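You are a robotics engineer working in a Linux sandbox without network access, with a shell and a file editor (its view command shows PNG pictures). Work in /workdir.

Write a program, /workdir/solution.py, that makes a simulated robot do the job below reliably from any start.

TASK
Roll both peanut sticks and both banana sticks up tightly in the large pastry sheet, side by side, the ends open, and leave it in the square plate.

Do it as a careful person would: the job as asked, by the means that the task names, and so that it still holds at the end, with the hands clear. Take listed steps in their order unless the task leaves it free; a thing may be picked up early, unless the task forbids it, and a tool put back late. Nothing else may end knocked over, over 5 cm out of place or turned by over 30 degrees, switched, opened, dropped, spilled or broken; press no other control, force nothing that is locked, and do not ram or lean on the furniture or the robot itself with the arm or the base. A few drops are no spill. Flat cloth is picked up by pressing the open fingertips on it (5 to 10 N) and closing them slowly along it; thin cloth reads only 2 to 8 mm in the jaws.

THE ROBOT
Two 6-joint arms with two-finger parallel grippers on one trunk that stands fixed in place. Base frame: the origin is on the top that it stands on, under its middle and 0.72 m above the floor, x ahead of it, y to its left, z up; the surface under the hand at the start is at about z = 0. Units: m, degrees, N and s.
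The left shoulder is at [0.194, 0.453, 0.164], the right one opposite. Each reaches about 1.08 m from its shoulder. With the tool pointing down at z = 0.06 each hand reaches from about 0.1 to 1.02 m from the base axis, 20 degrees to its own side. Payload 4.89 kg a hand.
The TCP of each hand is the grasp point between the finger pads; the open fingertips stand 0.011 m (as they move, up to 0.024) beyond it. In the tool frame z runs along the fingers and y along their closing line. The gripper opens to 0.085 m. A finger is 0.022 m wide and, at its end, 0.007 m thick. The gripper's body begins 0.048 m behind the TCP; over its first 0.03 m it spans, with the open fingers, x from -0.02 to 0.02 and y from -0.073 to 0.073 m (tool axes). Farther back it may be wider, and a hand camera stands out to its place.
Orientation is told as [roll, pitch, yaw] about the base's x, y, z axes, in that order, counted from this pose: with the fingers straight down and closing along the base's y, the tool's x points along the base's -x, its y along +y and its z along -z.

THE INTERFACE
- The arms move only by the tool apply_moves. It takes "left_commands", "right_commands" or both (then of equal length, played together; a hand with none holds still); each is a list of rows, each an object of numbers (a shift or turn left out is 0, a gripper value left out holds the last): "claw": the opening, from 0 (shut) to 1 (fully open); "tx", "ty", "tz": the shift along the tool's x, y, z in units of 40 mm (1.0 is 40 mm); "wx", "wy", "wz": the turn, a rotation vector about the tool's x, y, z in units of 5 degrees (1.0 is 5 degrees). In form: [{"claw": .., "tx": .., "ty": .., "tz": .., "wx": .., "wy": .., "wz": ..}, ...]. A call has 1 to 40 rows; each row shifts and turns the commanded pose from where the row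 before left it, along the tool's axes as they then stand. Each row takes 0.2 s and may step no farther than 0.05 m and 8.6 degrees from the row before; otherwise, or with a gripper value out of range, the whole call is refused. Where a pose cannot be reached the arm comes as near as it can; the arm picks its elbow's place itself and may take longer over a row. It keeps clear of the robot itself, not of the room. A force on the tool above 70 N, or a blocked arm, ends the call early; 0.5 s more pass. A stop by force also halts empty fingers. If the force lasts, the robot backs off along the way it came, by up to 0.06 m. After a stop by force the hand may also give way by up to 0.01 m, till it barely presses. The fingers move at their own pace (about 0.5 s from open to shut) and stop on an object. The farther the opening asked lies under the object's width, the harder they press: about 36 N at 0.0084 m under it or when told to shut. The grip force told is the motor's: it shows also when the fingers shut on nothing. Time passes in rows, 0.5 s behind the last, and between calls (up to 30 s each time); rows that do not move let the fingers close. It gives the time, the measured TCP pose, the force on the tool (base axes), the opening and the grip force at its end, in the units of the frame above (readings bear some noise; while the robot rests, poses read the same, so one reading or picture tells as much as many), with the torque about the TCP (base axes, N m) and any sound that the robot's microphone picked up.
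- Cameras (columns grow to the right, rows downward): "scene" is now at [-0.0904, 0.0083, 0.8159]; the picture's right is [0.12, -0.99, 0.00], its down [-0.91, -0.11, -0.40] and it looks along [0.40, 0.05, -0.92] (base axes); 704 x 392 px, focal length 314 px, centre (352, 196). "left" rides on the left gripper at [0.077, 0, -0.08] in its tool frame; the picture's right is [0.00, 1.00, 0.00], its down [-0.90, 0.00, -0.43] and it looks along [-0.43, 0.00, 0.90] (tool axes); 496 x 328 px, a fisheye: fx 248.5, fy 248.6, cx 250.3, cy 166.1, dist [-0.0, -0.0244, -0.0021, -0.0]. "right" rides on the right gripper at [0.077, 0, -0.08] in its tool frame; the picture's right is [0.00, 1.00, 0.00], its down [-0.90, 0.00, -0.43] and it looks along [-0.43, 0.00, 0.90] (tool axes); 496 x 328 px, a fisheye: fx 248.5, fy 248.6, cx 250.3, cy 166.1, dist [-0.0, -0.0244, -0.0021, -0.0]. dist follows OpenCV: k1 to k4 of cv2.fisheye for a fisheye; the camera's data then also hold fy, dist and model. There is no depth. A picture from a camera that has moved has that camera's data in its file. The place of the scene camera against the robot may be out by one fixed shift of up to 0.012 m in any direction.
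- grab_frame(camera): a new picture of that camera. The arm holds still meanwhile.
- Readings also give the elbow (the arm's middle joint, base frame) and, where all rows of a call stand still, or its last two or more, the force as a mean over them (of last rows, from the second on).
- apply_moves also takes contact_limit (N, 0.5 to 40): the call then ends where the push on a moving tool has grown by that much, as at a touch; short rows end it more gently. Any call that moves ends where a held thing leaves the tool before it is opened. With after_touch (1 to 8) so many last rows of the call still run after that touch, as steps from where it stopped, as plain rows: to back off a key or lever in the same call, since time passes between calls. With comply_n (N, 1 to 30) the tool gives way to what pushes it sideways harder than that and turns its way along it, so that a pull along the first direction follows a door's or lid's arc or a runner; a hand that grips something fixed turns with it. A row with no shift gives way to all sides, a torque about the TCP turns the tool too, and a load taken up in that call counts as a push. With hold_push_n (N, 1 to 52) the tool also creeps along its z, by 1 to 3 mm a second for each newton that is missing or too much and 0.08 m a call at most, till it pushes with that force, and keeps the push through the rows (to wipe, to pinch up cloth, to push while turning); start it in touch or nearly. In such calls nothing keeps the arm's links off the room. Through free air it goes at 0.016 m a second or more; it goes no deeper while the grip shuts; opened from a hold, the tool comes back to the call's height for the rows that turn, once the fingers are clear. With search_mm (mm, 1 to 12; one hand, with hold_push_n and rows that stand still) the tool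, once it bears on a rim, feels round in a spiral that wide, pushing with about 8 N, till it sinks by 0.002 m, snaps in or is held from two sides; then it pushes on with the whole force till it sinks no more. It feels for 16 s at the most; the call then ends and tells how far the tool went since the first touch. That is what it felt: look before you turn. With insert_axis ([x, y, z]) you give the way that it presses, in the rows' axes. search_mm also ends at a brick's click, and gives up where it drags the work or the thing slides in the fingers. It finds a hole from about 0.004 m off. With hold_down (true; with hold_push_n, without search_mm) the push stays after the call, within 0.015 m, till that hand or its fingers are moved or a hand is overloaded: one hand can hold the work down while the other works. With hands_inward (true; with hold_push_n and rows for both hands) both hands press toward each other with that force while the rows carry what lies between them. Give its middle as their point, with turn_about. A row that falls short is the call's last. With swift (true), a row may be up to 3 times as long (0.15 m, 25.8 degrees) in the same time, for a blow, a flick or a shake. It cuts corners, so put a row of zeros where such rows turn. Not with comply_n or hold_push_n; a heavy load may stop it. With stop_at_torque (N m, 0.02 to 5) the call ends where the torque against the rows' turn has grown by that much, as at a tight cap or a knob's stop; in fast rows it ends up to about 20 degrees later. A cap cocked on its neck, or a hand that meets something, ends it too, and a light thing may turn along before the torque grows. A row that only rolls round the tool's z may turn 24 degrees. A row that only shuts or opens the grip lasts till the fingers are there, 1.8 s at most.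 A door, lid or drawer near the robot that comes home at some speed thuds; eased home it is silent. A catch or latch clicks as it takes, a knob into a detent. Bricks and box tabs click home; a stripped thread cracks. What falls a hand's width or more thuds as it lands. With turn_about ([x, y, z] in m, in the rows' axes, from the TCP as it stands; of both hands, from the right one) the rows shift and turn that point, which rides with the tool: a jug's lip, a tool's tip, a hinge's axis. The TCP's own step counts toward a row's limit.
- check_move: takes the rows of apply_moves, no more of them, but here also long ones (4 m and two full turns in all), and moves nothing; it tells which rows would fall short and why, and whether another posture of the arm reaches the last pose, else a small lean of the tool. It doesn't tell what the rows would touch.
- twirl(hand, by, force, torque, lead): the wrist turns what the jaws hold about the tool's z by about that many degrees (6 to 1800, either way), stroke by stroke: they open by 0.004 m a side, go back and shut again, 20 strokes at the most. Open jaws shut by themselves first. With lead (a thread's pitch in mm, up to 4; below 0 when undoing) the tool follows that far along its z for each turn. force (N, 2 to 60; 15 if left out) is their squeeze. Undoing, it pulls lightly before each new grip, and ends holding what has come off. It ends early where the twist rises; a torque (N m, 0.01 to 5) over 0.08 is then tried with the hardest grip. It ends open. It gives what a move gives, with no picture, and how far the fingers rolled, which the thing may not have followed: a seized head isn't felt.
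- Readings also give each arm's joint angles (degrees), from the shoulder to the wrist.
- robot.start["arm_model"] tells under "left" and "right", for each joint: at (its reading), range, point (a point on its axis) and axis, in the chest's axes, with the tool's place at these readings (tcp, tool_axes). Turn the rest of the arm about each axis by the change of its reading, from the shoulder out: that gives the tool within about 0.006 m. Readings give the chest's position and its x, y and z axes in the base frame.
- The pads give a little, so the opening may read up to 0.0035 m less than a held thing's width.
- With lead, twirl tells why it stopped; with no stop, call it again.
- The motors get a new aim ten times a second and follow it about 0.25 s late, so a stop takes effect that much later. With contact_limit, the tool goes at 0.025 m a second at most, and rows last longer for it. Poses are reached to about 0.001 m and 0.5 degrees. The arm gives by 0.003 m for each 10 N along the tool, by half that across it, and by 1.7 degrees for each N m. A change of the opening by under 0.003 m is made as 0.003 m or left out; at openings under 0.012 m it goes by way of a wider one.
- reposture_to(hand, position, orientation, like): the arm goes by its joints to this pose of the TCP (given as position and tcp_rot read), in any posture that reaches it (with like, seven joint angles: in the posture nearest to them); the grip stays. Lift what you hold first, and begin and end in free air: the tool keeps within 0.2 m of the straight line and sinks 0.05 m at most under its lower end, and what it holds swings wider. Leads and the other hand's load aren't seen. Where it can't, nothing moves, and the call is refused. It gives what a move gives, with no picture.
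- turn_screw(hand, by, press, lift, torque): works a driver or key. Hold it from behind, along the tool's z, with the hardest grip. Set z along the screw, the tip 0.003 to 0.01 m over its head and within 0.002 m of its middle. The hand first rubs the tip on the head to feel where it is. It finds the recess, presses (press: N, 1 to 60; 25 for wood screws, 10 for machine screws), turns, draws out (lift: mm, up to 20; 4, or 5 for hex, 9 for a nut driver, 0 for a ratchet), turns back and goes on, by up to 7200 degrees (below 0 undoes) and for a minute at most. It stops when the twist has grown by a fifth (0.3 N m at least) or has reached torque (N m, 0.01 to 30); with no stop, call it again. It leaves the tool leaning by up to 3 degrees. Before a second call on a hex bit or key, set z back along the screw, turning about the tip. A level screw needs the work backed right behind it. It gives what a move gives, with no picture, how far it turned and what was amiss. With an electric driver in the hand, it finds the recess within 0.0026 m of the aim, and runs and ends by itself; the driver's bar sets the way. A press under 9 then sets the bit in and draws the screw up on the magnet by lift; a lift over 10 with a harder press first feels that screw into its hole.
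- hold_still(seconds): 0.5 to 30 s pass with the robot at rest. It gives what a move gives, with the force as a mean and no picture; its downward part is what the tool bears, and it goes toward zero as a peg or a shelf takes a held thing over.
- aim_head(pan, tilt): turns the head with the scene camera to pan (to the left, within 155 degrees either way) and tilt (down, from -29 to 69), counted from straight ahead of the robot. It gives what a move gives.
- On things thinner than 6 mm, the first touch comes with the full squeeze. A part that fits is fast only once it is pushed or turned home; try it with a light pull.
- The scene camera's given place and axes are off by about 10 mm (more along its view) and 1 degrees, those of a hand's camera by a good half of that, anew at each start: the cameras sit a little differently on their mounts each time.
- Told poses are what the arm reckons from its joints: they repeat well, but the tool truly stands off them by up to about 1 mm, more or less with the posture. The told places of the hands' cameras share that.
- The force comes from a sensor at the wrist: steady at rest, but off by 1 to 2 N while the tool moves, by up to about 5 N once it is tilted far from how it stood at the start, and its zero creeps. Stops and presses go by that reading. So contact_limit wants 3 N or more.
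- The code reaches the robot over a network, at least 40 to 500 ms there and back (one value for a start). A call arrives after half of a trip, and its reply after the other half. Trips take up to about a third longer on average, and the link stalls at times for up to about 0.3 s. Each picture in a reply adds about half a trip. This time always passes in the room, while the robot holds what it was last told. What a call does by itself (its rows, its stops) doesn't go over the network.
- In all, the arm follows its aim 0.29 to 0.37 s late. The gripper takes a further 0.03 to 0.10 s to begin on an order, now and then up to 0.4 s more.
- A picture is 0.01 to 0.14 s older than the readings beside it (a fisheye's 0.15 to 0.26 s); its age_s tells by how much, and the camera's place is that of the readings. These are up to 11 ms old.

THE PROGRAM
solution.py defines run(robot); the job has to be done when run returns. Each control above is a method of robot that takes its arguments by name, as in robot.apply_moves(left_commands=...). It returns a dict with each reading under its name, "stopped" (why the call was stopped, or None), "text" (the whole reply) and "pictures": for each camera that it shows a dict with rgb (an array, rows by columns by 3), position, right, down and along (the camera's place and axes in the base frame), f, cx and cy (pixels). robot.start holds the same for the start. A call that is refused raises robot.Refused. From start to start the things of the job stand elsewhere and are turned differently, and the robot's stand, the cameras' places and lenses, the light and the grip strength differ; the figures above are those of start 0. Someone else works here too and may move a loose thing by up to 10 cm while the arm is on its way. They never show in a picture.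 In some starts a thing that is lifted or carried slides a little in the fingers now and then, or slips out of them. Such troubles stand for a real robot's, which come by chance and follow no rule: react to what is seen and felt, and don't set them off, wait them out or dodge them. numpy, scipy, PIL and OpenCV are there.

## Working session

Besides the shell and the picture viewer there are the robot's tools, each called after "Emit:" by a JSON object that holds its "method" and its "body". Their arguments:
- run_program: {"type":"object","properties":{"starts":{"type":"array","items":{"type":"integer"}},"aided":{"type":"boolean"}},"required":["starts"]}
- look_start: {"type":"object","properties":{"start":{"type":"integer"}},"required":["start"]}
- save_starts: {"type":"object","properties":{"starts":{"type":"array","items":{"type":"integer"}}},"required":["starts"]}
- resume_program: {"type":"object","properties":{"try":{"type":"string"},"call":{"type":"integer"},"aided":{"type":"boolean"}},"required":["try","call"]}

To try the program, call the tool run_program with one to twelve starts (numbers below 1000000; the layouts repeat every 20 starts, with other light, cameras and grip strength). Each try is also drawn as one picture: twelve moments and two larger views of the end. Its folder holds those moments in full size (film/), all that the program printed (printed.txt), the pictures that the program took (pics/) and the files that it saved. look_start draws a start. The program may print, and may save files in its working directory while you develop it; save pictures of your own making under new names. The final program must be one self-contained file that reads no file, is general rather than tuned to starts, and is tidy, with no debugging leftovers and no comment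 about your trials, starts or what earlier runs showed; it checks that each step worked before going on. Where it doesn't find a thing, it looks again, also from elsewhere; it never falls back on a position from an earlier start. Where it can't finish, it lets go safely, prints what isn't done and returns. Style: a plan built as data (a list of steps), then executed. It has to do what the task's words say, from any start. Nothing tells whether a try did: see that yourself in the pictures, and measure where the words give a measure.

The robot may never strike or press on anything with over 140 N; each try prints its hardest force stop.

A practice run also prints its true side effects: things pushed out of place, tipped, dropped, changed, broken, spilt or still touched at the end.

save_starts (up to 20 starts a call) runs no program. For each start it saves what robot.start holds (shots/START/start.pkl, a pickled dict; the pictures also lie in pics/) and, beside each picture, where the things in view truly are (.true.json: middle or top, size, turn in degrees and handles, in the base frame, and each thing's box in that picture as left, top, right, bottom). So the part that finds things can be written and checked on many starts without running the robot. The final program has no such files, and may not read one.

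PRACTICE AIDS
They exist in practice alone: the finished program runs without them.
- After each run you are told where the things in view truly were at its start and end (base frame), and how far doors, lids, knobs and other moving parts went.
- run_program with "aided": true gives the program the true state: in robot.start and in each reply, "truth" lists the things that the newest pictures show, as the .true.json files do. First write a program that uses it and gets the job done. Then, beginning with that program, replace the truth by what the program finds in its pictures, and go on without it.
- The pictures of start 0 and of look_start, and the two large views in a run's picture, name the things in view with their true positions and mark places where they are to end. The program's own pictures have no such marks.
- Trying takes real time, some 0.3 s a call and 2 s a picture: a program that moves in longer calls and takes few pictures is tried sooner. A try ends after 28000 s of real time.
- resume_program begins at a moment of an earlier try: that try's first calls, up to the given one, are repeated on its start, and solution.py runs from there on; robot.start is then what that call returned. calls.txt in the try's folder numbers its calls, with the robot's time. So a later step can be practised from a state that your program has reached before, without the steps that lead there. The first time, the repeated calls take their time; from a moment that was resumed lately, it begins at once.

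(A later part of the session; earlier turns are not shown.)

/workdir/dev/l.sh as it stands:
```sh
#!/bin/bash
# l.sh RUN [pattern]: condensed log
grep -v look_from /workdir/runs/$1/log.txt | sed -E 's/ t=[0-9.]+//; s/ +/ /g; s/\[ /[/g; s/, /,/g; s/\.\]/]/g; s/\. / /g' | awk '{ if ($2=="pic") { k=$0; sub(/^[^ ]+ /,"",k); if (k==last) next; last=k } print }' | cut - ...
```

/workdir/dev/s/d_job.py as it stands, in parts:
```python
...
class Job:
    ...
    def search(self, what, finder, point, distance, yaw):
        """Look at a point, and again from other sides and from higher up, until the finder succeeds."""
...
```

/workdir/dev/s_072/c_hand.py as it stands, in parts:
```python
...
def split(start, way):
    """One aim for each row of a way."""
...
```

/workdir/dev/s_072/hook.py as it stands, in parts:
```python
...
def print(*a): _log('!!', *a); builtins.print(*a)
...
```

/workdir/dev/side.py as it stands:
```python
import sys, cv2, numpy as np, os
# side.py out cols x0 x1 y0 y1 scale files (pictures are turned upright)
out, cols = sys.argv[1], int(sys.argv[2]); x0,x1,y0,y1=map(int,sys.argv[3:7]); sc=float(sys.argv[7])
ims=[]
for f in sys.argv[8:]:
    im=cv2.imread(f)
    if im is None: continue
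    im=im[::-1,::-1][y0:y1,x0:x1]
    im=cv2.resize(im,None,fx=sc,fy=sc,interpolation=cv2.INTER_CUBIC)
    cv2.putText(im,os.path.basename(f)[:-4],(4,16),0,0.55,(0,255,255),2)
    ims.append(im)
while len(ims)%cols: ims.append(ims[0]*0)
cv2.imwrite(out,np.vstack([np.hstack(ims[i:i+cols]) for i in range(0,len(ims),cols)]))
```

View /tmp/m.png

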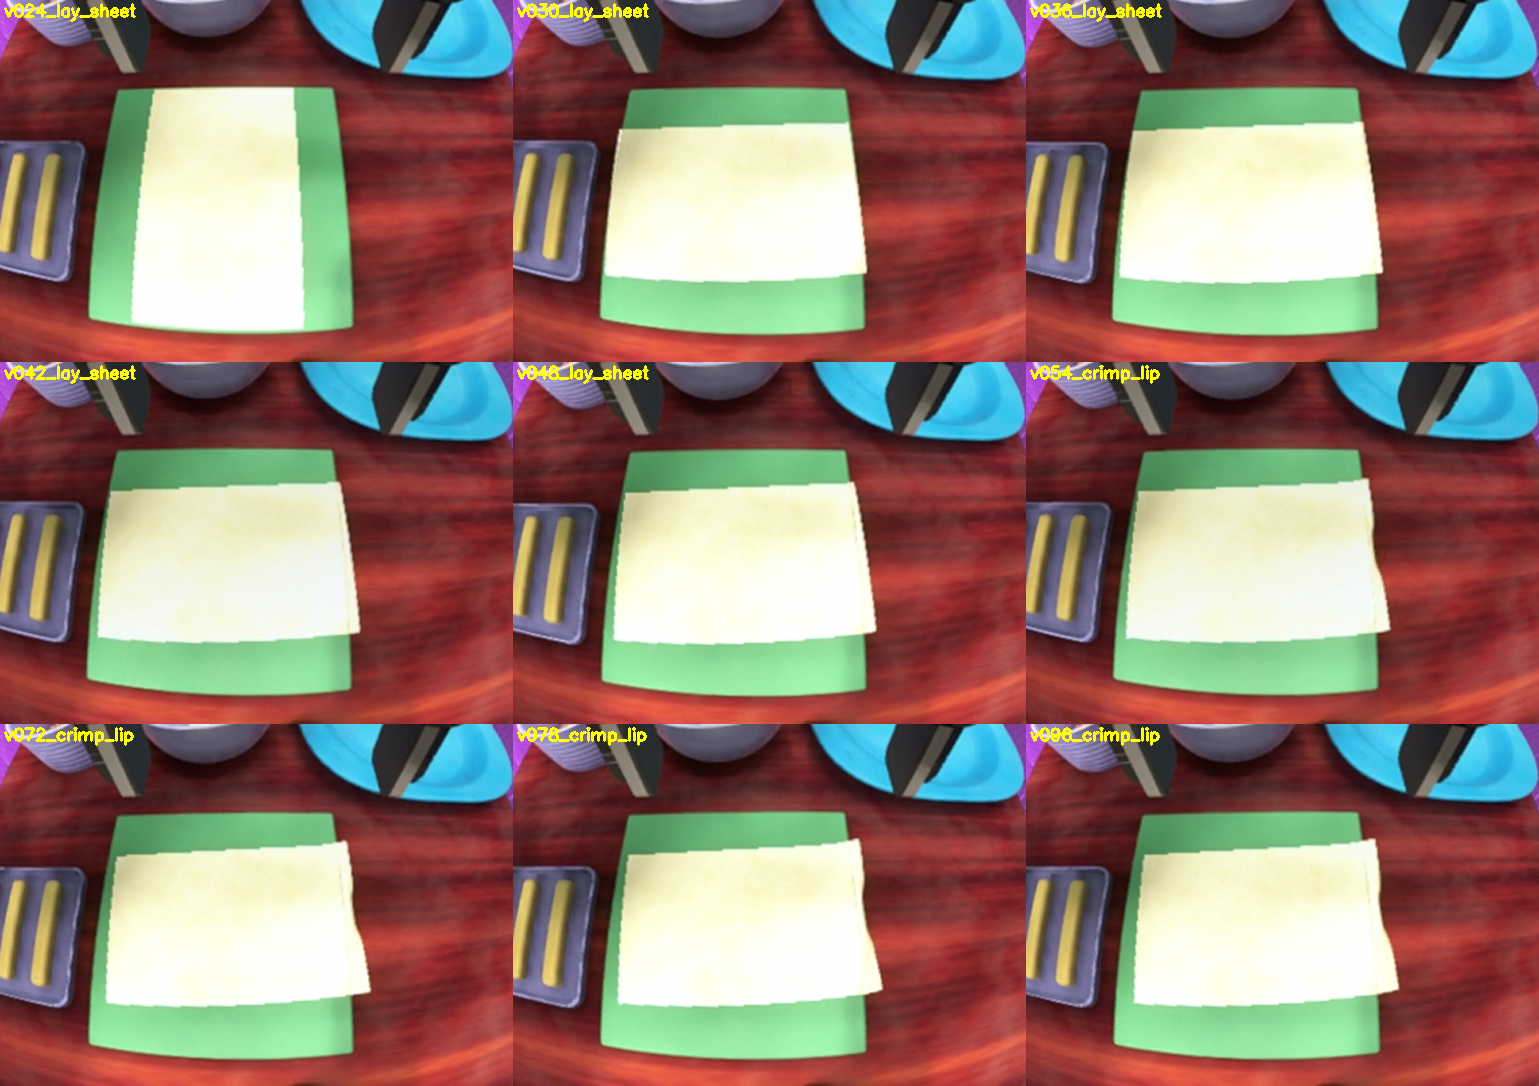

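```bash
cd /workdir; cat dev/turns.py; python3 dev/turns.py runs/066_* runs/053_* 2>&1 | cut -c1-260; diff <(sed -n '/def drag_sheet/,/def scoop/p' dev/s/d_job.py) <(sed -n '/def slide_sheet/,/def scoop/p' dev/s_053/d_job.py) | grep '^>'
```

```text
import sys,re,numpy as np
for r in sys.argv[1:]:
    try: t=open(r+'/log.txt').read()
    except: continue
    t=t[t.find('== lay the sheet'):t.find('== lay the peanut')]
    o=[]; moves=[]
    for l in t.split('\n'):
        if l.startswith('== crimp'): o.append('||')
        m=re.match(r'\[\d+\] (drag_sheet|slide_sheet|pull_sheet|smooth_sheet) .* p=\[(.*?)\] r=\[(.*?)\]',l)
        if m: moves.append((np.array(m[2].split(),float),float(m[3].split(',')[2])))
        m=re.match(r'\s+seen the (?:spread )?sheet \[B\(([-\d.]+),([-\d.]+),\d+ y([-\d.]+) [\d.]+x([\d.]+)\) B\(([-\d.]+),([-\d.]+),\d+ y([-\d.]+) ([\d.]+)x',l)
        if m:
            bx,by,byaw,bw,x,y,yaw,L=map(float,m.groups())
            a=np.radians(byaw); d=np.array([x-bx,y-by]); al=d@[np.cos(a),np.sin(a)]; ac=d@[-np.sin(a),np.cos(a)]
            e=(yaw-byaw)%180-90
            if moves:
                sh=np.linalg.norm((moves[1][0]-moves[0][0])[:2]); an=(moves[1][1]-moves[0][1]+270)%360-270
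                o.append(f'<{sh:.0f}mm,{an:.0f}°>'); moves=[]
            o.append(f'e{e:.0f} x{al:.0f} oh{-ac+L/2-bw/2:.0f} L{L:.0f}')
    print(r[5:].replace('_start','_'),' '.join(o))
066_500 e90 x-0 oh4 L207 <1mm,-264°> e-8 x6 oh12 L198 <4mm,9°> e-1 x2 oh12 L198 || e-0 x2 oh2 L187 e-0 x2 oh2 L188 <1mm,-186°> e24 x17 oh12 L185 <12mm,-29°> e-2 x1 oh10 L186
066_503 e-90 x0 oh4 L208 <0mm,-264°> e0 x1 oh15 L200 <1mm,0°> e0 x1 oh14 L200 <1mm,0°> e0 x1 oh14 L200 || e0 x1 oh10 L196 e1 x2 oh3 L189 e1 x2 oh3 L189 <0mm,-187°> e-1 x2 oh15 L188 <2mm,-0°> e-1 x3 oh14 L189
066_511 e90 x0 oh3 L206 <1mm,-264°> e1 x2 oh12 L198 || e2 x3 oh1 L188 e2 x3 oh1 L188 <2mm,-188°> e8 x8 oh10 L187 <5mm,-10°> e2 x3 oh10 L187
066_514 e90 x-1 oh2 L204 <0mm,-264°> e1 x0 oh13 L199 || e2 x-0 oh4 L189 e2 x0 oh3 L189 <1mm,-188°> e3 x5 oh13 L190
066_602 e-90 x0 oh4 L206 <1mm,-264°> e0 x0 oh11 L198 || e0 x1 oh4 L190 e1 x0 oh4 L190 <1mm,-187°> e14 x10 oh14 L188 <8mm,-17°> e-1 x1 oh11 L186
066_606 e-90 x0 oh3 L206 <0mm,-264°> e1 x-0 oh12 L196 || e2 x-0 oh5 L190 e2 x-0 oh5 L190 <1mm,-188°> e26 x21 oh2 L180 <20mm,-30°> e0 x-1 oh10 L182
066_612 e90 x1 oh5 L210 <1mm,-264°> e4 x1 oh12 L198 || e5 x1 oh2 L190 e5 x1 oh3 L191 <0mm,-191°> e12 x10 oh10 L176 <7mm,-14°> e-0 x2 oh11 L177
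066_615 e90 x-0 oh3 L205 <0mm,-264°> e4 x0 oh12 L197 || e4 x-0 oh3 L189 e4 x-0 oh3 L189 <1mm,-190°> e17 x2 oh12 L188 <1mm,-20°> e1 x-0 oh12 L189
066_616 e-90 x0 oh4 L208 <2mm,-264°> e-6 x-4 oh12 L197 <4mm,8°> e-1 x-0 oh12 L197 || e0 x0 oh3 L188 e0 x0 oh3 L188 <0mm,-187°> e17 x15 oh10 L184 <12mm,-21°> e-1 x2 oh11 L184
066_617 e90 x-0 oh3 L204 <1mm,-264°> e-4 x-4 oh10 L196 || e-4 x-4 oh3 L188 e-4 x-4 oh3 L188 <0mm,-182°> e2 x1 oh12 L187
066_618 e-90 x-1 oh2 L204 <0mm,-264°> e4 x-1 oh10 L197 || e4 x-1 oh1 L188 e4 x-1 oh1 L188 <1mm,-190°> e14 x6 oh13 L187 <5mm,-17°> e2 x2 oh12 L187
066_619 e-90 x-0 oh1 L202 <1mm,-264°> e1 x-1 oh10 L197 || e1 x-1 oh1 L188 e1 x-1 oh1 L188 <0mm,-188°> e6 x4 oh11 L188 <4mm,-7°> e-0 x-0 oh11 L188
053_500 e90 x-0 oh4 L208 <0mm,-264°> e4 x2 oh13 L199 || e4 x2 oh3 L191 e4 x2 oh3 L191 <0mm,-190°> e16 x7 oh14 L189 <6mm,-19°> e1 x-0 oh12 L188
053_501 e90 x0 oh4 L207 <0mm,-264°> e3 x-0 oh12 L199 || e3 x-0 oh3 L190 e4 x-0 oh3 L190 <0mm,-190°> e10 x2 oh14 L190 <3mm,-12°> e-0 x0 oh12 L190
053_503 e-90 x0 oh4 L208 <0mm,-264°> e-0 x2 oh14 L200 <1mm,0°> e-0 x2 oh14 L199 || e-0 x3 oh8 L194 e0 x3 oh9 L194 <0mm,-187°> e12 x2 oh17 L194 <4mm,-15°> e1 x1 oh14 L193
053_504 e-90 x1 oh1 L202 <1mm,-264°> e-6 x-0 oh12 L197 || e-6 x0 oh2 L187 e-5 x0 oh2 L187 <1mm,-181°> e14 x8 oh14 L186 <7mm,-17°> e0 x1 oh11 L186
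053_505 e90 x-0 oh3 L205 <1mm,-264°> e2 x-0 oh13 L196 || e2 x-0 oh3 L188 e2 x-0 oh3 L188 <0mm,-188°> e2 x4 oh13 L188
053_507 e-90 x-0 oh4 L206 <0mm,-264°> e4 x1 oh12 L197 || e4 x1 oh4 L189 e4 x1 oh5 L190 <0mm,-190°> e14 x6 oh13 L187 <4mm,-17°> e1 x2 oh12 L187
053_508 e90 x0 oh3 L206 <1mm,-263°> e-17 x3 oh10 L198 <3mm,20°> e-0 x1 oh11 L198 || e0 x1 oh1 L189 e0 x1 oh1 L189 <0mm,-186°> e29 x2 oh12 L190 <1mm,-35°> e2 x-2 oh9 L189
053_509 e-90 x-1 oh3 L206 <1mm,-264°> e1 x2 oh11 L198 || e1 x1 oh3 L189 e2 x2 oh2 L190 <0mm,-187°> e1 x0 oh9 L189
053_510 e-90 x-0 oh3 L204 <1mm,-264°> e5 x0 oh12 L196 || e5 x-0 oh3 L188 e5 x-0 oh3 L187 <0mm,-191°> e9 x8 oh10 L185 <6mm,-10°> e6 x6 oh11 L185 <4mm,-6°> e0 x2 oh11 L185
053_511 e90 x-0 oh3 L206 <1mm,-264°> e1 x1 oh12 L198 || e2 x1 oh3 L189 e2 x2 oh4 L190 <1mm,-187°> e1 x1 oh11 L190
053_513 e90 x1 oh2 L202 <0mm,-264°> e5 x2 oh13 L198 || e5 x1 oh4 L189 e5 x1 oh5 L190 <1mm,-191°> e3 x3 oh13 L190
053_514 e90 x-0 oh2 L203 <0mm,-264°> e-13 x3 oh12 L198 <2mm,15°> e-2 x2 oh12 L198 || e-1 x2 oh3 L188 e-2 x2 oh3 L188 <1mm,-185°> e24 x6 oh12 L193 <4mm,-28°> e1 x0 oh11 L194
>     def clasp_pile(self, shift=0.0):
>         """Press the pile together from both sides, and slide it that far across itself."""
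>         section = Section(self.pile.centre, self.pile.yaw + 90)
>         z = SHEET + 2.5
>         self.hand.move(*self.hand.route(section.at(0, 50, 45)))
>         self.descend(section.at(0, z, 45), 0)
>         self.hand.move(section.at(0, z, 40), section.at(0, z, 36))
>         opening = self.squeeze(partial(section.at, 0, z), 2 * STICK_WIDTH - 0.2, 1.0, 7)
>         width = self.hand.width
>         self.hand.move(section.at(shift, z, opening, pace=3.0), section.at(shift, z, 39, rows=2),
>                        section.at(shift, 60, 39, pace=16))
>         self.pile = self.pile._replace(centre=self.pile.point(0, shift))
>         if abs(width - 2 * STICK_WIDTH) > 3.5:
>             raise Failed('the sticks do not lie close together')
```

```bash
cd /workdir; dev/l.sh 072_start700 150 | sed -n '/== lay the peanut/,$p' | grep -v "^\[.*pic$" | grep -v "shift_sticks\|try_lift"; ls runs/072_start700/v*.png | sed 's/.*\///' | tr '\n' ' '
```

```text
== lay the peanut sticks on the sheet call 94
[95] check<look_at left hand would fall short: row 7,8 (row 7: the arm would meet the robot's body; short by 0.022 m and 0.0 degrees; no clear postu
 seen a peanut stick [B(193.3,302.8,4 y0.3 90.8x12.9) B(192.8,343.2,4 y0.3 89.8x12.9)]
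[103] descend l5 p=[197.5 323.1 26.9] r=[0.4,35.7,0.7] F=[-0.9,0.0,-0.7] w=65.1 g=0.0 
[105] squeeze l2 p=[200.9 323.4 31.4] r=[0.4,35.7,0.7] F=[-1.1,0.0,-1.0] w=32.3 g=3.4 
[108] descend l8 p=[190.8 61.2 38.4] r=[0.2,35.8,7.7] F=[-1.2,0.1,-1.1] w=32.3 g=2.3 
 seen a peanut stick [B(183.2,52.2,9 y7.5 91.1x15.6) B(181.0,67.7,9 y8.0 91.3x15.6)]
== lay the banana sticks on them call 112
 seen a banana stick [B(192.9,220.8,4 y-0.1 89.8x14.7) B(193.4,261.1,4 y0.1 90.8x14.8)]
[118] descend l5 p=[191.6 240.6 25.7] r=[-0.1,20.2,0.0] F=[-0.7,0.1,-0.6] w=65.1 g=0.1 
[120] squeeze l2 p=[193.9 240.4 31.8] r=[-0.1,20.0,-0.1] F=[-1.2,0.0,-1.1] w=31.2 g=2.5 
[123] descend l8 p=[183.3 59.8 54 ] r=[0.2,20.1,7.9] F=[-0.6,0.1,-1.0] w=31.2 g=2.5 
 seen a banana stick [B(180.9,67.4,25 y7.6 92.8x16.3) B(183.4,51.1,25 y7.5 91.7x16.5)]
== press the sticks together call 127
[128] press_pile l2 p=[182.1 59.6 71.7] r=[0.0,-0.2,7.7] F=[-0.3,-0.3,0.0] w=45.1 g=0.1 
[129] descend l8 p=[182.2 59.4 33.1] r=[-0.1,-0.2,7.7] F=[-0.4,-0.6,-0.1] w=45.1 g=0.1 
[130] press_pile l2 p=[181.9 59.2 34.2] r=[-0.1,-0.2,7.7] F=[-0.3,-0.1,0.0] w=36.3 g=0.0 
[131] press_pile l3 p=[182.2 59.5 35 ] r=[-0.1,-0.2,7.7] F=[-0.3,0.0,-1.0] w=32.3 g=3.1 
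[132] press_pile l7 p=[182 59.6 82.3] r=[-0.1,-0.2,7.7] F=[-0.8,-0.3,-0.2] w=39.2 g=0.0 
== wind the inner flap round the sticks call 132
 seen the sheet's end 80.59
[136] pinch_lip l11 p=[172.9 136.9 35.9] r=[0.1,-0.1,7.7] F=[-0.7,0.2,0.1] w=1.1 g=38.9 
[138] wind l15 p=[187.3 23.5 56.9] r=[59.7,0.2,7.6] F=[-0.6,-0.4,-5.7] w=0.9 g=38.2 
[139] wind l12 p=[185.5 34.9 99.9] r=[-0.2,-0.1,7.7] F=[-0.3,-0.4,-0.4] w=13.6 g=0.1 
 seen the pastry [90.00 21.35 False False]
== wind the outer flap round them call 142
 seen the sheet's end 105.07
[146] scoop l6 p=[196.8 -47.4 34.4] r=[19.9,0.0,7.8] F=[-0.8,-0.8,-1.8] w=22.4 g=0.0 
[147] scoop l14 p=[196.5 -46 35.6] r=[35.0,0.4,7.8] F=[-0.7,-0.3,-3.5] w=1.1 g=38.8 
[148] check<wind left hand would fall short: row 10,11,12,13 (row 10: the arm would meet the robot's body; short by 0.01 m and 8.0 degrees; no c
[149] check<wind left hand would fall short: row 9,10,11,12 (row 9: the arm would meet the robot's body; short by 0.003 m and 2.0 degrees; no cl
[150] check<wind left hand would fall short: row 9,10,11 (row 9: the arm would meet the robot's body; short by 0.006 m and 4.0 degrees; no clear 
[151] check<wind left hand would fall short: row 9,10 (row 9: the arm would meet the robot's body; short by 0.01 m and 5.0 degrees; another postur
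[152] check<wind left hand would fall short: row 9,10 (row 9: the arm would meet the robot's body; short by 0.004 m and 2.0 degrees; another postu
[153] check<wind left hand would fall short: row 9 (row 9: the arm would meet the robot's body; short by 0.007 m and 3.0 degrees; no clear posture 
[155] wind l15 p=[178 96.6 68.4] r=[-20.3,0.2,7.5] F=[-0.8,-0.3,1.8] w=1.1 g=38.8 
[156] wind l8 p=[176.8 101.1 88.4] r=[-0.3,-0.1,7.6] F=[-0.4,-0.5,-0.2] w=40.5 g=0.1 
 seen the pastry [20.29 26.88 False False]
== close the roll on both sides call 159
 seen the pastry [20.24 26.88 False False]
== tighten the roll call 162
[164] clasp_roll l4 p=[143.4 51.2 67.6] r=[0.2,0.3,7.6] F=[-0.7,-0.4,0.2] w=56.3 g=0.1 
[165] descend l8 p=[143.7 50.6 31.5] r=[0.2,0.3,7.6] F=[-0.6,-0.6,-0.3] w=56.3 g=0.1 
[166] clasp_roll l5 p=[142.8 53.8 34 ] r=[0.2,0.3,7.6] F=[-1.0,-0.3,-0.4] w=38.5 g=0.1 
[167] release_roll l6 p=[142.7 56.4 79.3] r=[-0.1,-0.1,7.6] F=[-0.6,-0.5,-0.3] w=60.1 g=0.0 
[169] clasp_roll l4 p=[222.6 62.5 68.6] r=[-0.1,0.0,7.6] F=[-0.3,-0.3,-0.3] w=56.1 g=0.1 
[170] descend l8 p=[222.9 61 32.2] r=[-0.1,-0.1,7.6] F=[-0.6,-0.1,0.4] w=56.1 g=0.0 
[171] clasp_roll l5 p=[222.3 64.7 33.9] r=[0.2,0.3,7.7] F=[-0.7,-0.9,0.1] w=38.1 g=0.4 
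[172] release_roll l6 p=[221.8 67.6 79.4] r=[-0.2,-0.1,7.7] F=[-0.5,-0.2,-0.1] w=59.6 g=0.0 
== find room in the plate call 172
 seen the plate [B(426.5,-151.0,4 y2.8 268.2x268.2) <2393>]
 landing B(423.2,-154.1,4 y-46.2 0.0x0.0)
== put the roll in the plate call 175
 seen a closed roll B(184.8,62.0,38 y7.6 125.8x44.8)
[179] clasp_roll l3 p=[182.3 58.3 68.5] r=[-0.1,-0.1,7.3] F=[-0.7,0.0,0.6] w=53.2 g=0.1 
[180] descend l8 p=[183.3 57.7 32.6] r=[-0.1,-0.1,7.3] F=[-1.0,-0.4,0.4] w=53.2 g=0.0 
[181] clasp_roll l4 p=[182.5 59 34.7] r=[-0.1,-0.1,7.3] F=[-0.3,-0.6,0.3] w=38.5 g=0.1 
[182] serve l3 p=[182.6 58.8 36.8] r=[-0.3,-0.1,7.3] F=[-0.5,-0.6,3.0] w=34.3 g=15.8 
[184] carry_roll l13 p=[182.3 59.4 80.6] r=[-0.3,-0.2,7.3] F=[-0.6,-0.6,0.1] w=30.4 g=0.1 stopped in row 3 (left hand): the held thing left the tool; 
[185] carry_roll l10 p=[423.4 -154 83.1] r=[0.1,0.0,-46.4] F=[-0.4,-0.1,0.2] w=30.4 g=0.0 
[187] carry_roll l1 p=[423.4 -154.2 63.6] r=[0.1,-0.1,-46.3] F=[-0.3,-0.5,-0.2] w=30.4 g=0.1 
[188] descend l7 p=[423.5 -154 31.6] r=[0.1,-0.1,-46.3] F=[-0.2,0.2,0.3] w=30.4 g=0.0 
[189] release_roll l7 p=[424.4 -152.2 78.3] r=[0.1,-0.1,-46.3] F=[0.0,-0.5,0.1] w=59.6 g=0.1 
!! Could not put the roll in the plate: a closed roll is not to be seen.
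[205] let_go l4 p=[418 -165.2 253 ] r=[-0.1,0.2,-116.1] F=[-0.3,0.7,0.1] w=85.1 g=0.1 
!! Could not put the roll in the plate: a closed roll is not to be seen.
[221] let_go l4 p=[418.5 -164.5 254.1] r=[-0.3,-0.1,-116.0] F=[-0.2,-0.2,-0.2] w=85.1 g=0.1 
!! Could not put the roll in the plate: a closed roll is not to be seen.
[237] let_go l4 p=[417.4 -165.9 253.5] r=[0.2,0.0,-116.2] F=[-0.2,0.3,0.2] w=85.1 g=0.2 
!! Could not put the roll in the plate: a closed roll is not to be seen.
[253] let_go l4 p=[417.7 -164.7 253.6] r=[0.0,0.2,-116.0] F=[0.2,-0.2,0.2] w=85.1 g=0.1 
!! Could not put the roll in the plate: a closed roll is not to be seen.
[269] let_go l4 p=[417.5 -164.1 254 ] r=[0.0,0.0,-116.1] F=[0.0,-0.4,0.2] w=85.1 g=0.1 
!! Not done: put the roll in the plate; leave the roll tightly closed.
v006_survey.png v009_survey.png v012_survey.png v015_survey.png v018_survey.png v021_find_filling.png v024_lay_sheet.png v030_lay_sheet.png v036_lay_sheet.png v042_lay_sheet.png v048_lay_sheet.png v055_crimp_lip.png v058_lay_sheet.png v064_lay_sheet.png v070_lay_sheet.png v076_lay_sheet.png v082_lay_sheet.png v088_lay_sheet.png v094_lay_sheet.png v098_lay_pair.png v112_lay_pair.png v115_lay_pair.png v127_lay_pair.png v135_wind_inner_flap.png v142_wind_inner_flap.png v145_wind_outer_flap.png v159_wind_outer_flap.png v162_close_roll.png v175_choose_landing.png v178_serve.png v186_serve.png v192_serve.png v195_serve.png v198_serve.png v201_serve.png v204_serve.png v208_serve.png v211_serve.png v214_serve.png v217_serve.png v220_serve.png v224_serve.png v227_serve.png v230_serve.png v233_serve.png v236_serve.png v240_serve.png v243_serve.png v246_serve.png v249_serve.png v252_serve.png v256_serve.png v259_serve.png v262_serve.png v265_serve.png v268_serve.png 
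```

```bash
cd /workdir; grep -n "\[18[2-5]\]" runs/072_start700/log.txt; for r in runs/072_*; do echo $r $(grep -E "^\[[0-9]+\] (serve|try_lift|carry_roll) " $r/log.txt | tail -5 | sed -E 's/^\[[0-9]+\] ([a-z_]+) .*F=\[[^,]*,[^,]*,([^]]*)\] w=([0-9.]+) g=([0-9.]+).*/\1 Fz\2 w\3 g\4 |/'); done; python3 dev/side.py /tmp/m.png 3 60 440 20 300 1.35 runs/072_start700/v{142,159,178,186,192,204}*.png; ls runs/072_start700/film
```

```text
188:[182] serve l3 t=310.6 p=[182.6  58.8  36.8] r=[-0.3, -0.1, 7.3] F=[-0.5, -0.6, 3.0] w=34.3 g=15.8 
189:[183] try_lift l2 t=311.9 p=[182.6  59.2  43.6] r=[-0.2, -0.1, 7.3] F=[-0.3, -0.2, -1.3] w=34.3 g=15.9 
190:[184] carry_roll l13 t=313.2 p=[182.3  59.4  80.6] r=[-0.3, -0.2, 7.3] F=[-0.6, -0.6, 0.1] w=30.4 g=0.1 stopped in row 3 (left hand): the held thing left the tool; the commanded pose is now the measured one
191:[185] carry_roll l10 t=316.1 p=[ 423.4 -154.    83.1] r=[0.1, 0.0, -46.4] F=[-0.4, -0.1, 0.2] w=30.4 g=0.0 
runs/072_start700 serve Fz 3.0 w34.3 g15.8 | try_lift Fz -1.3 w34.3 g15.9 | carry_roll Fz 0.1 w30.4 g0.1 | carry_roll Fz 0.2 w30.4 g0.0 | carry_roll Fz -0.2 w30.4 g0.1 |
runs/072_start701 try_lift Fz 0.4 w31.4 g2.1 | serve Fz 0.8 w34.6 g17.2 | try_lift Fz -0.3 w34.6 g16.9 | carry_roll Fz 0.1 w31.4 g4.1 | carry_roll Fz 0.2 w31.4 g4.9 |
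runs/072_start702 try_lift Fz -1.6 w31.2 g3.2 | serve Fz -0.7 w34.5 g17.9 | try_lift Fz -1.9 w34.5 g17.3 | carry_roll Fz -1.6 w33.3 g12.3 | carry_roll Fz -2.1 w33.3 g11.9 |
runs/072_start703 try_lift Fz -1.5 w31.2 g3.7 | serve Fz -1.4 w34.5 g10.0 | try_lift Fz -2.0 w34.5 g10.4 | carry_roll Fz -1.7 w34.5 g10.7 | carry_roll Fz -1.5 w34.5 g10.5 |
runs/072_start704
runs/072_start705 try_lift Fz 0.7 w31.6 g3.1 | serve Fz -1.9 w34.4 g12.8 | try_lift Fz -0.9 w34.4 g13.2 | carry_roll Fz -1.3 w34.4 g13.2 | carry_roll Fz -1.6 w34.4 g12.8 |
runs/072_start706 try_lift Fz -0.2 w31.3 g3.6 | serve Fz -0.4 w34.3 g11.1 | try_lift Fz -1.2 w34.3 g10.8 | carry_roll Fz -1.2 w34.3 g10.8 | carry_roll Fz -0.8 w34.3 g11.1 |
runs/072_start707 try_lift Fz -1.6 w31.2 g4.3 | serve Fz -0.1 w34.4 g14.9 | try_lift Fz -1.7 w34.4 g15.2 | carry_roll Fz -1.1 w34.4 g15.2 | carry_roll Fz -0.1 w34.4 g15.3 |
runs/072_start708
runs/072_start711 try_lift Fz -0.6 w31.2 g2.4 | serve Fz -0.1 w34.3 g10.5 | try_lift Fz -1.4 w34.3 g10.5 | carry_roll Fz -1.4 w34.3 g10.6 | carry_roll Fz -0.9 w34.3 g10.4 |
runs/072_start712 try_lift Fz 0.8 w31.3 g4.6 | serve Fz 0.7 w34.5 g15.7 | try_lift Fz -0.7 w34.5 g15.3 | carry_roll Fz 0.0 w33.1 g11.4 | carry_roll Fz -0.1 w33.1 g11.0 |
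runs/072_start714 try_lift Fz -1.2 w31.3 g3.9 | serve Fz 0.3 w34.3 g15.8 | try_lift Fz -1.2 w34.3 g15.4 | carry_roll Fz -1.2 w34.3 g16.0 | carry_roll Fz -0.4 w34.0 g14.8 |
00_0s.png
01_28s.png
02_45s.png
03_73s.png
04_92s.png
05_124s.png
06_149s.png
07_191s.png
08_226s.png
09_286s.png
10_337s.png
11_415s.png
```

View /tmp/m.png

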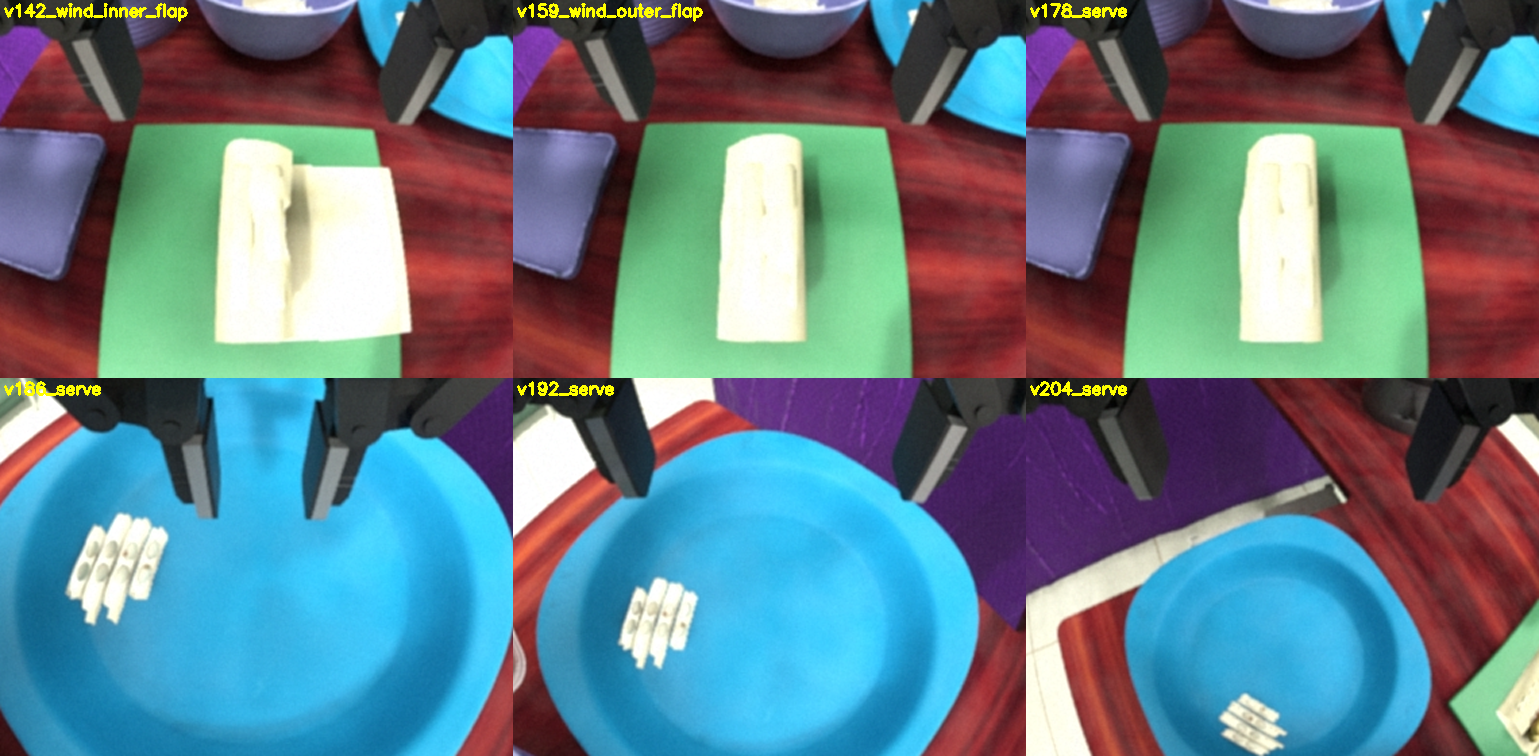

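```bash
cd /workdir; cat > dev/carry.py <<'E'
import sys,re,glob
for r in sys.argv[1:]:
    try: t=open(r+'/log.txt').read()
    except: continue
    i=t.find('== put the roll')
    if i<0: continue
    pre=re.findall(r'seen the pastry \[([\d.]+) ([\d.]+)',t[:i])
    tilts=re.findall(r'wind l\d+ t=\S+ p=\[.*?\] r=\[([-\d.]+),.*g=(\d\d)',t[:i])
    t=t[i:]; j=t.find('release_roll'); j2=t.find('!!')
    t=t[:min(x for x in (j,j2,len(t)) if x>0)]
    o=[]
    for m in re.finditer(r'\[\d+\] (\w+) l\d+ t=([\d.]+) p=\[(.*?)\] .*F=\[(.*?)\] w=([\d.]+) g=([\d.]+)(.*)',t):
        if float(m[5])<37: o.append(f"z{float(m[3].split()[2]):.0f}:{m[5]}/{float(m[6]):.0f}"+('!' if 'left' in m[7] else ''))
    w=re.search(r'closed roll B\(.*x([\d.]+)\)',t)
    print(r[5:].replace('_start','_'), w and w[1], pre[-1:] and pre[-1], [x[0] for x in tilts], ' '.join(o))
E
python3 dev/carry.py runs/04[4-9]_* runs/05* runs/06* runs/07* | cut -c1-210
```

```text
044_111 40.8 ('21.53', '30.14') ['59.9', '-32.8'] z36:34.7/5 z82:34.7/5 z31:34.7/5
044_128 43.9 ('24.22', '28.91') ['60.0', '-32.8'] z35:34.7/6 z84:34.7/6 z31:34.7/7
044_200 44.0 ('20.23', '32.66') ['59.8', '-19.8'] z35:34.7/5 z35:34.7/7 z83:34.7/7 z31:34.7/7
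044_204 43.6 ('20.93', '30.06') ['59.8', '-26.0'] z35:34.7/3 z36:34.7/8 z85:34.7/8 z32:34.7/8
044_207 44.9 ('22.07', '32.01') ['59.7', '-26.2'] z35:34.8/4 z36:34.8/6 z83:34.8/7 z31:34.8/7
044_213 43.9 ('23.26', '28.26') ['59.7', '-51.8'] z36:34.7/4 z36:34.7/8 z82:34.7/8 z32:34.7/8
044_214 39.5 ('18.53', '29.73') ['59.8', '-44.7'] z35:34.7/6 z82:34.7/6 z32:34.7/6
044_215 40.1 ('21.35', '28.63') ['59.9', '-59.8'] z35:34.9/9 z36:34.4/37 z35:36.4/0 z35:35.1/2 z35:34.9/4 z35:34.9/7 z83:34.9/8 z32:34.9/8
046_15 42.9 ('20.74', '31.74') ['59.8', '-59.8'] z35:34.1/0 z35:34.3/9 z83:34.3/9 z31:34.3/8
046_301 45.3 ('22.03', '32.34') ['59.8', '-39.2'] z34:35.0/6 z84:35.0/6 z31:35.0/6
046_305 46.4 ('19.14', '33.85') ['60.1', '-38.6'] z35:34.8/7 z83:34.8/8 z31:34.8/7
046_306 42.8 ('21.30', '32.34') ['59.8', '-44.7'] z35:34.4/6 z82:34.4/5 z32:34.4/5
046_309 46.3 ('20.83', '34.91') ['59.7', '-38.9'] z35:34.8/7 z83:34.8/6 z31:34.8/6
046_310 43.4 ('21.39', '28.66') ['59.9', '-60.0'] z35:34.8/7 z83:34.8/7 z32:34.8/7
046_312 43.4 ('22.70', '27.98') ['60.0', '-45.1'] z35:34.4/5 z84:34.0/3 z31:34.0/3
046_4 44.8 ('21.56', '29.33') ['59.7', '-25.7'] z35:34.8/5 z84:34.8/5 z31:34.8/6
049_15 42.6 ('20.85', '30.40') ['60.1', '-60.1'] z35:34.8/7 z84:34.8/8 z31:34.8/7
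049_306 41.9 ('21.96', '32.86') ['59.9', '-51.6'] z36:34.8/7 z83:34.8/7 z33:34.8/7
049_312 40.9 ('21.50', '33.97') ['59.9', '-45.1'] z35:34.9/6 z83:34.9/6 z31:34.9/7
049_408 90.5 ('18.90', '70.19') ['60.1', '-32.9'] z35:36.3/0 z35:33.7/4 z82:33.7/4 z31:33.7/4
049_416 43.7 ('18.59', '35.92') ['59.9', '-44.5'] z36:35.2/5 z82:35.2/5 z32:35.2/4
049_417 43.3 ('21.13', '29.99') ['59.7', '60.0', '-38.9'] z36:36.7/0 z35:34.7/7 z82:34.7/7 z32:34.7/8
049_419 43.3 ('24.07', '29.06') ['59.9', '-38.9'] z36:34.7/7 z84:34.7/7 z31:34.7/7
050_402 42.1 ('23.11', '24.04') ['59.7', '-44.6'] z35:34.8/6 z82:34.8/7 z31:34.8/6
050_408 47.0 ('20.09', '34.08') ['59.7', '-32.8'] z35:35.5/0 z35:34.8/5 z82:34.8/5 z31:34.8/5
050_416 47.4 ('22.51', '29.06') ['60.0', '-51.9'] z35:34.8/5 z82:34.8/5 z32:34.8/5
050_417 44.2 ('22.51', '30.88') ['60.0', '-44.7'] z34:34.7/5 z84:34.7/5 z32:34.7/5
050_422 45.0 ('23.03', '30.98') ['60.4', '-39.0'] z35:34.7/5 z82:34.7/5 z31:34.7/5
050_435 54.8 ('23.60', '34.03') ['60.0', '59.7', '59.8', '-60.0'] z35:35.2/7 z84:34.8/6 z34:34.8/6
052_15 43.6 ('21.38', '28.80') ['59.8', '-59.8'] z35:34.8/7 z84:34.8/7 z31:34.8/7
052_306 45.7 ('21.68', '28.09') ['59.7', '-51.8'] z35:34.8/4 z84:34.8/5 z31:34.8/4
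052_312 46.2 ('22.80', '26.33') ['59.8', '-44.9'] z35:34.9/5 z83:34.9/5 z31:34.9/5
052_402 44.0 ('20.07', '26.11') ['60.1', '-44.9'] z36:36.7/0 z36:34.8/6 z82:34.8/6 z32:34.8/7
052_416 43.9 ('21.17', '28.24') ['59.7', '-51.8'] z35:34.8/4 z83:34.8/4 z32:34.8/4
052_417 45.4 ('19.87', '29.06') ['59.8', '-45.0'] z34:34.7/5 z85:34.7/5 z32:34.7/5
052_419 47.0 ('21.15', '30.14') ['60.1', '-45.0'] z35:34.7/4 z82:34.7/3 z32:34.7/4
052_435 42.7 ('20.67', '27.97') ['59.7', '-60.0'] z35:34.8/8 z84:34.8/7 z31:34.8/7
053_500 43.7 ('20.33', '26.97') ['60.2', '59.9', '-19.8'] z35:34.7/5 z83:34.7/5 z32:34.7/5
053_501 44.8 ('21.17', '28.93') ['59.6', '-39.3'] z35:34.8/4 z83:34.8/5 z31:34.8/4
053_504 45.0 ('22.01', '27.00') ['59.8', '-26.3'] z35:34.9/4 z83:34.9/3 z31:34.9/3
053_505 45.4 ('19.95', '27.76') ['59.8', '-39.3'] z35:34.9/4 z85:34.9/4 z32:34.9/4
053_507 43.6 ('20.37', '33.57') ['59.7', '-25.9'] z35:34.7/8 z83:34.7/8 z31:34.7/8
053_508 45.0 ('21.33', '29.93') ['59.9', '-33.1'] z35:34.8/6 z82:34.8/6 z32:34.8/6
053_509 41.0 ('22.38', '28.27') ['59.7', '-39.1'] z35:34.8/6 z85:34.8/6 z31:34.8/6
053_510 46.6 ('21.77', '30.77') ['60.1', '-60.0'] z36:34.8/6 z85:34.8/7 z31:34.8/6
053_511 43.7 ('21.45', '27.22') ['59.9', '-33.1'] z35:32.8/2 z36:31.0/0 z36:36.7/0 z37:29.9/1 z35:35.3/0 z36:33.1/17 z36:34.9/15 z35:34.9/5 z83:33.8/2 z31:33.8/2
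053_513 45.6 ('21.12', '30.03') ['59.7', '-45.0'] z36:34.7/4 z84:34.7/4 z31:34.7/4
053_514 44.0 ('22.17', '26.73') ['59.9', '-44.9'] z35:34.7/5 z85:33.6/0
059_514 44.1 [] [] z35:34.7/5 z43:34.7/6 z82:34.7/6 z64:34.7/6 z31:34.7/5
060_514 43.1 [] [] z35:35.7/0 z35:35.7/0 z35:35.3/1 z36:32.9/7
061_514 43.2 [] [] z34:34.7/6 z42:34.7/6 z83:34.7/6 z63:34.7/6 z31:34.7/6
066_503 44.0 ('21.69', '24.25') ['59.8', '-44.9'] z37:34.8/1 z37:34.1/4 z44:34.1/4 z83:33.5/3 z64:33.5/2 z35:34.8/6
066_511 97.8 ('22.86', '42.06') ['59.9', '-33.1'] 
066_514 44.6 ('21.23', '28.17') ['59.9', '-44.8'] z37:34.7/3 z37:34.7/3 z37:35.3/1 z36:32.9/12
066_602 46.0 ('21.58', '30.76') ['60.0', '-44.9'] z37:35.3/2 z36:34.7/5 z44:34.7/6 z83:34.7/6 z64:34.7/6 z33:34.7/6
066_606 50.6 ('23.28', '28.78') ['59.8', '-59.7'] z36:34.8/1 z36:34.8/3 z44:34.8/3 z83:34.5/1 z64:34.5/2 z33:34.5/1
066_612 49.4 ('21.53', '30.67') ['59.9', '-59.6'] z37:35.5/0 z37:35.2/1 z39:34.9/6 z45:34.9/6 z83:33.6/0! z64:33.6/0 z44:33.6/1!
066_615 43.6 ('22.25', '25.97') ['60.0', '-60.2'] z37:35.3/2 z37:35.3/1 z36:33.8/40 z36:35.3/0 z37:34.9/3! z37:34.9/5 z44:34.9/6 z83:34.9/5 z63:34.9/6 z33:34.9/5
066_616 46.0 ('22.82', '29.38') ['59.7', '-52.1'] z37:34.7/2 z37:34.7/4 z44:34.7/4 z82:34.7/4 z64:34.7/4 z34:34.7/3
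066_618 45.1 ('21.66', '27.37') ['60.0', '-45.0'] z37:34.8/5 z45:34.8/4 z82:34.8/5 z64:34.8/4 z33:34.8/4
066_619 44.8 ('23.37', '27.07') ['59.7', '-44.6'] z36:34.8/4 z44:34.8/5 z84:34.8/4 z64:34.8/4 z33:34.8/4
072_700 44.8 ('20.24', '26.88') ['59.7', '-20.3'] z37:34.3/16 z44:34.3/16 z81:30.4/0! z83:30.4/0 z64:30.4/0 z32:30.4/0
072_701 44.1 ('20.74', '26.90') ['60.3', '-38.9'] z35:34.6/17 z44:34.6/17 z83:31.4/4 z64:31.4/5 z42:34.6/0!
072_702 44.8 ('23.02', '28.00') ['60.0', '-44.9'] z36:34.5/18 z44:34.5/17 z82:33.3/12 z63:33.3/12 z41:33.3/13!
072_703 45.7 ('20.57', '27.63') ['59.9', '-38.9'] z35:34.5/10 z44:34.5/10 z84:34.5/11 z63:34.5/10 z32:34.5/10
072_705 45.7 ('19.62', '27.19') ['59.9', '-32.9'] z34:35.6/0 z35:34.4/13 z44:34.4/13 z84:34.4/13 z64:34.4/13 z32:34.4/13
072_706 44.4 ('19.42', '30.00') ['59.9', '-51.8'] z35:34.3/11 z44:34.3/11 z84:34.3/11 z64:34.3/11 z32:34.3/11
072_707 44.6 ('21.08', '27.42') ['59.7', '-25.7'] z36:34.4/15 z44:34.4/15 z84:34.4/15 z64:34.4/15 z31:34.4/15
072_711 46.1 ('21.02', '29.01') ['59.7', '-32.8'] z35:34.3/10 z43:34.3/10 z85:34.3/11 z64:34.3/10 z31:34.3/11
072_712 52.1 ('19.91', '32.58') ['41.3', '59.9', '-59.7'] z36:34.5/16 z44:34.5/15 z82:33.1/11 z64:33.1/11 z36:33.1/11
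072_714 42.2 ('20.12', '27.12') ['59.7', '-44.7'] z35:34.3/16 z43:34.3/15 z82:34.3/16 z64:34.0/15 z37:34.3/16!
```

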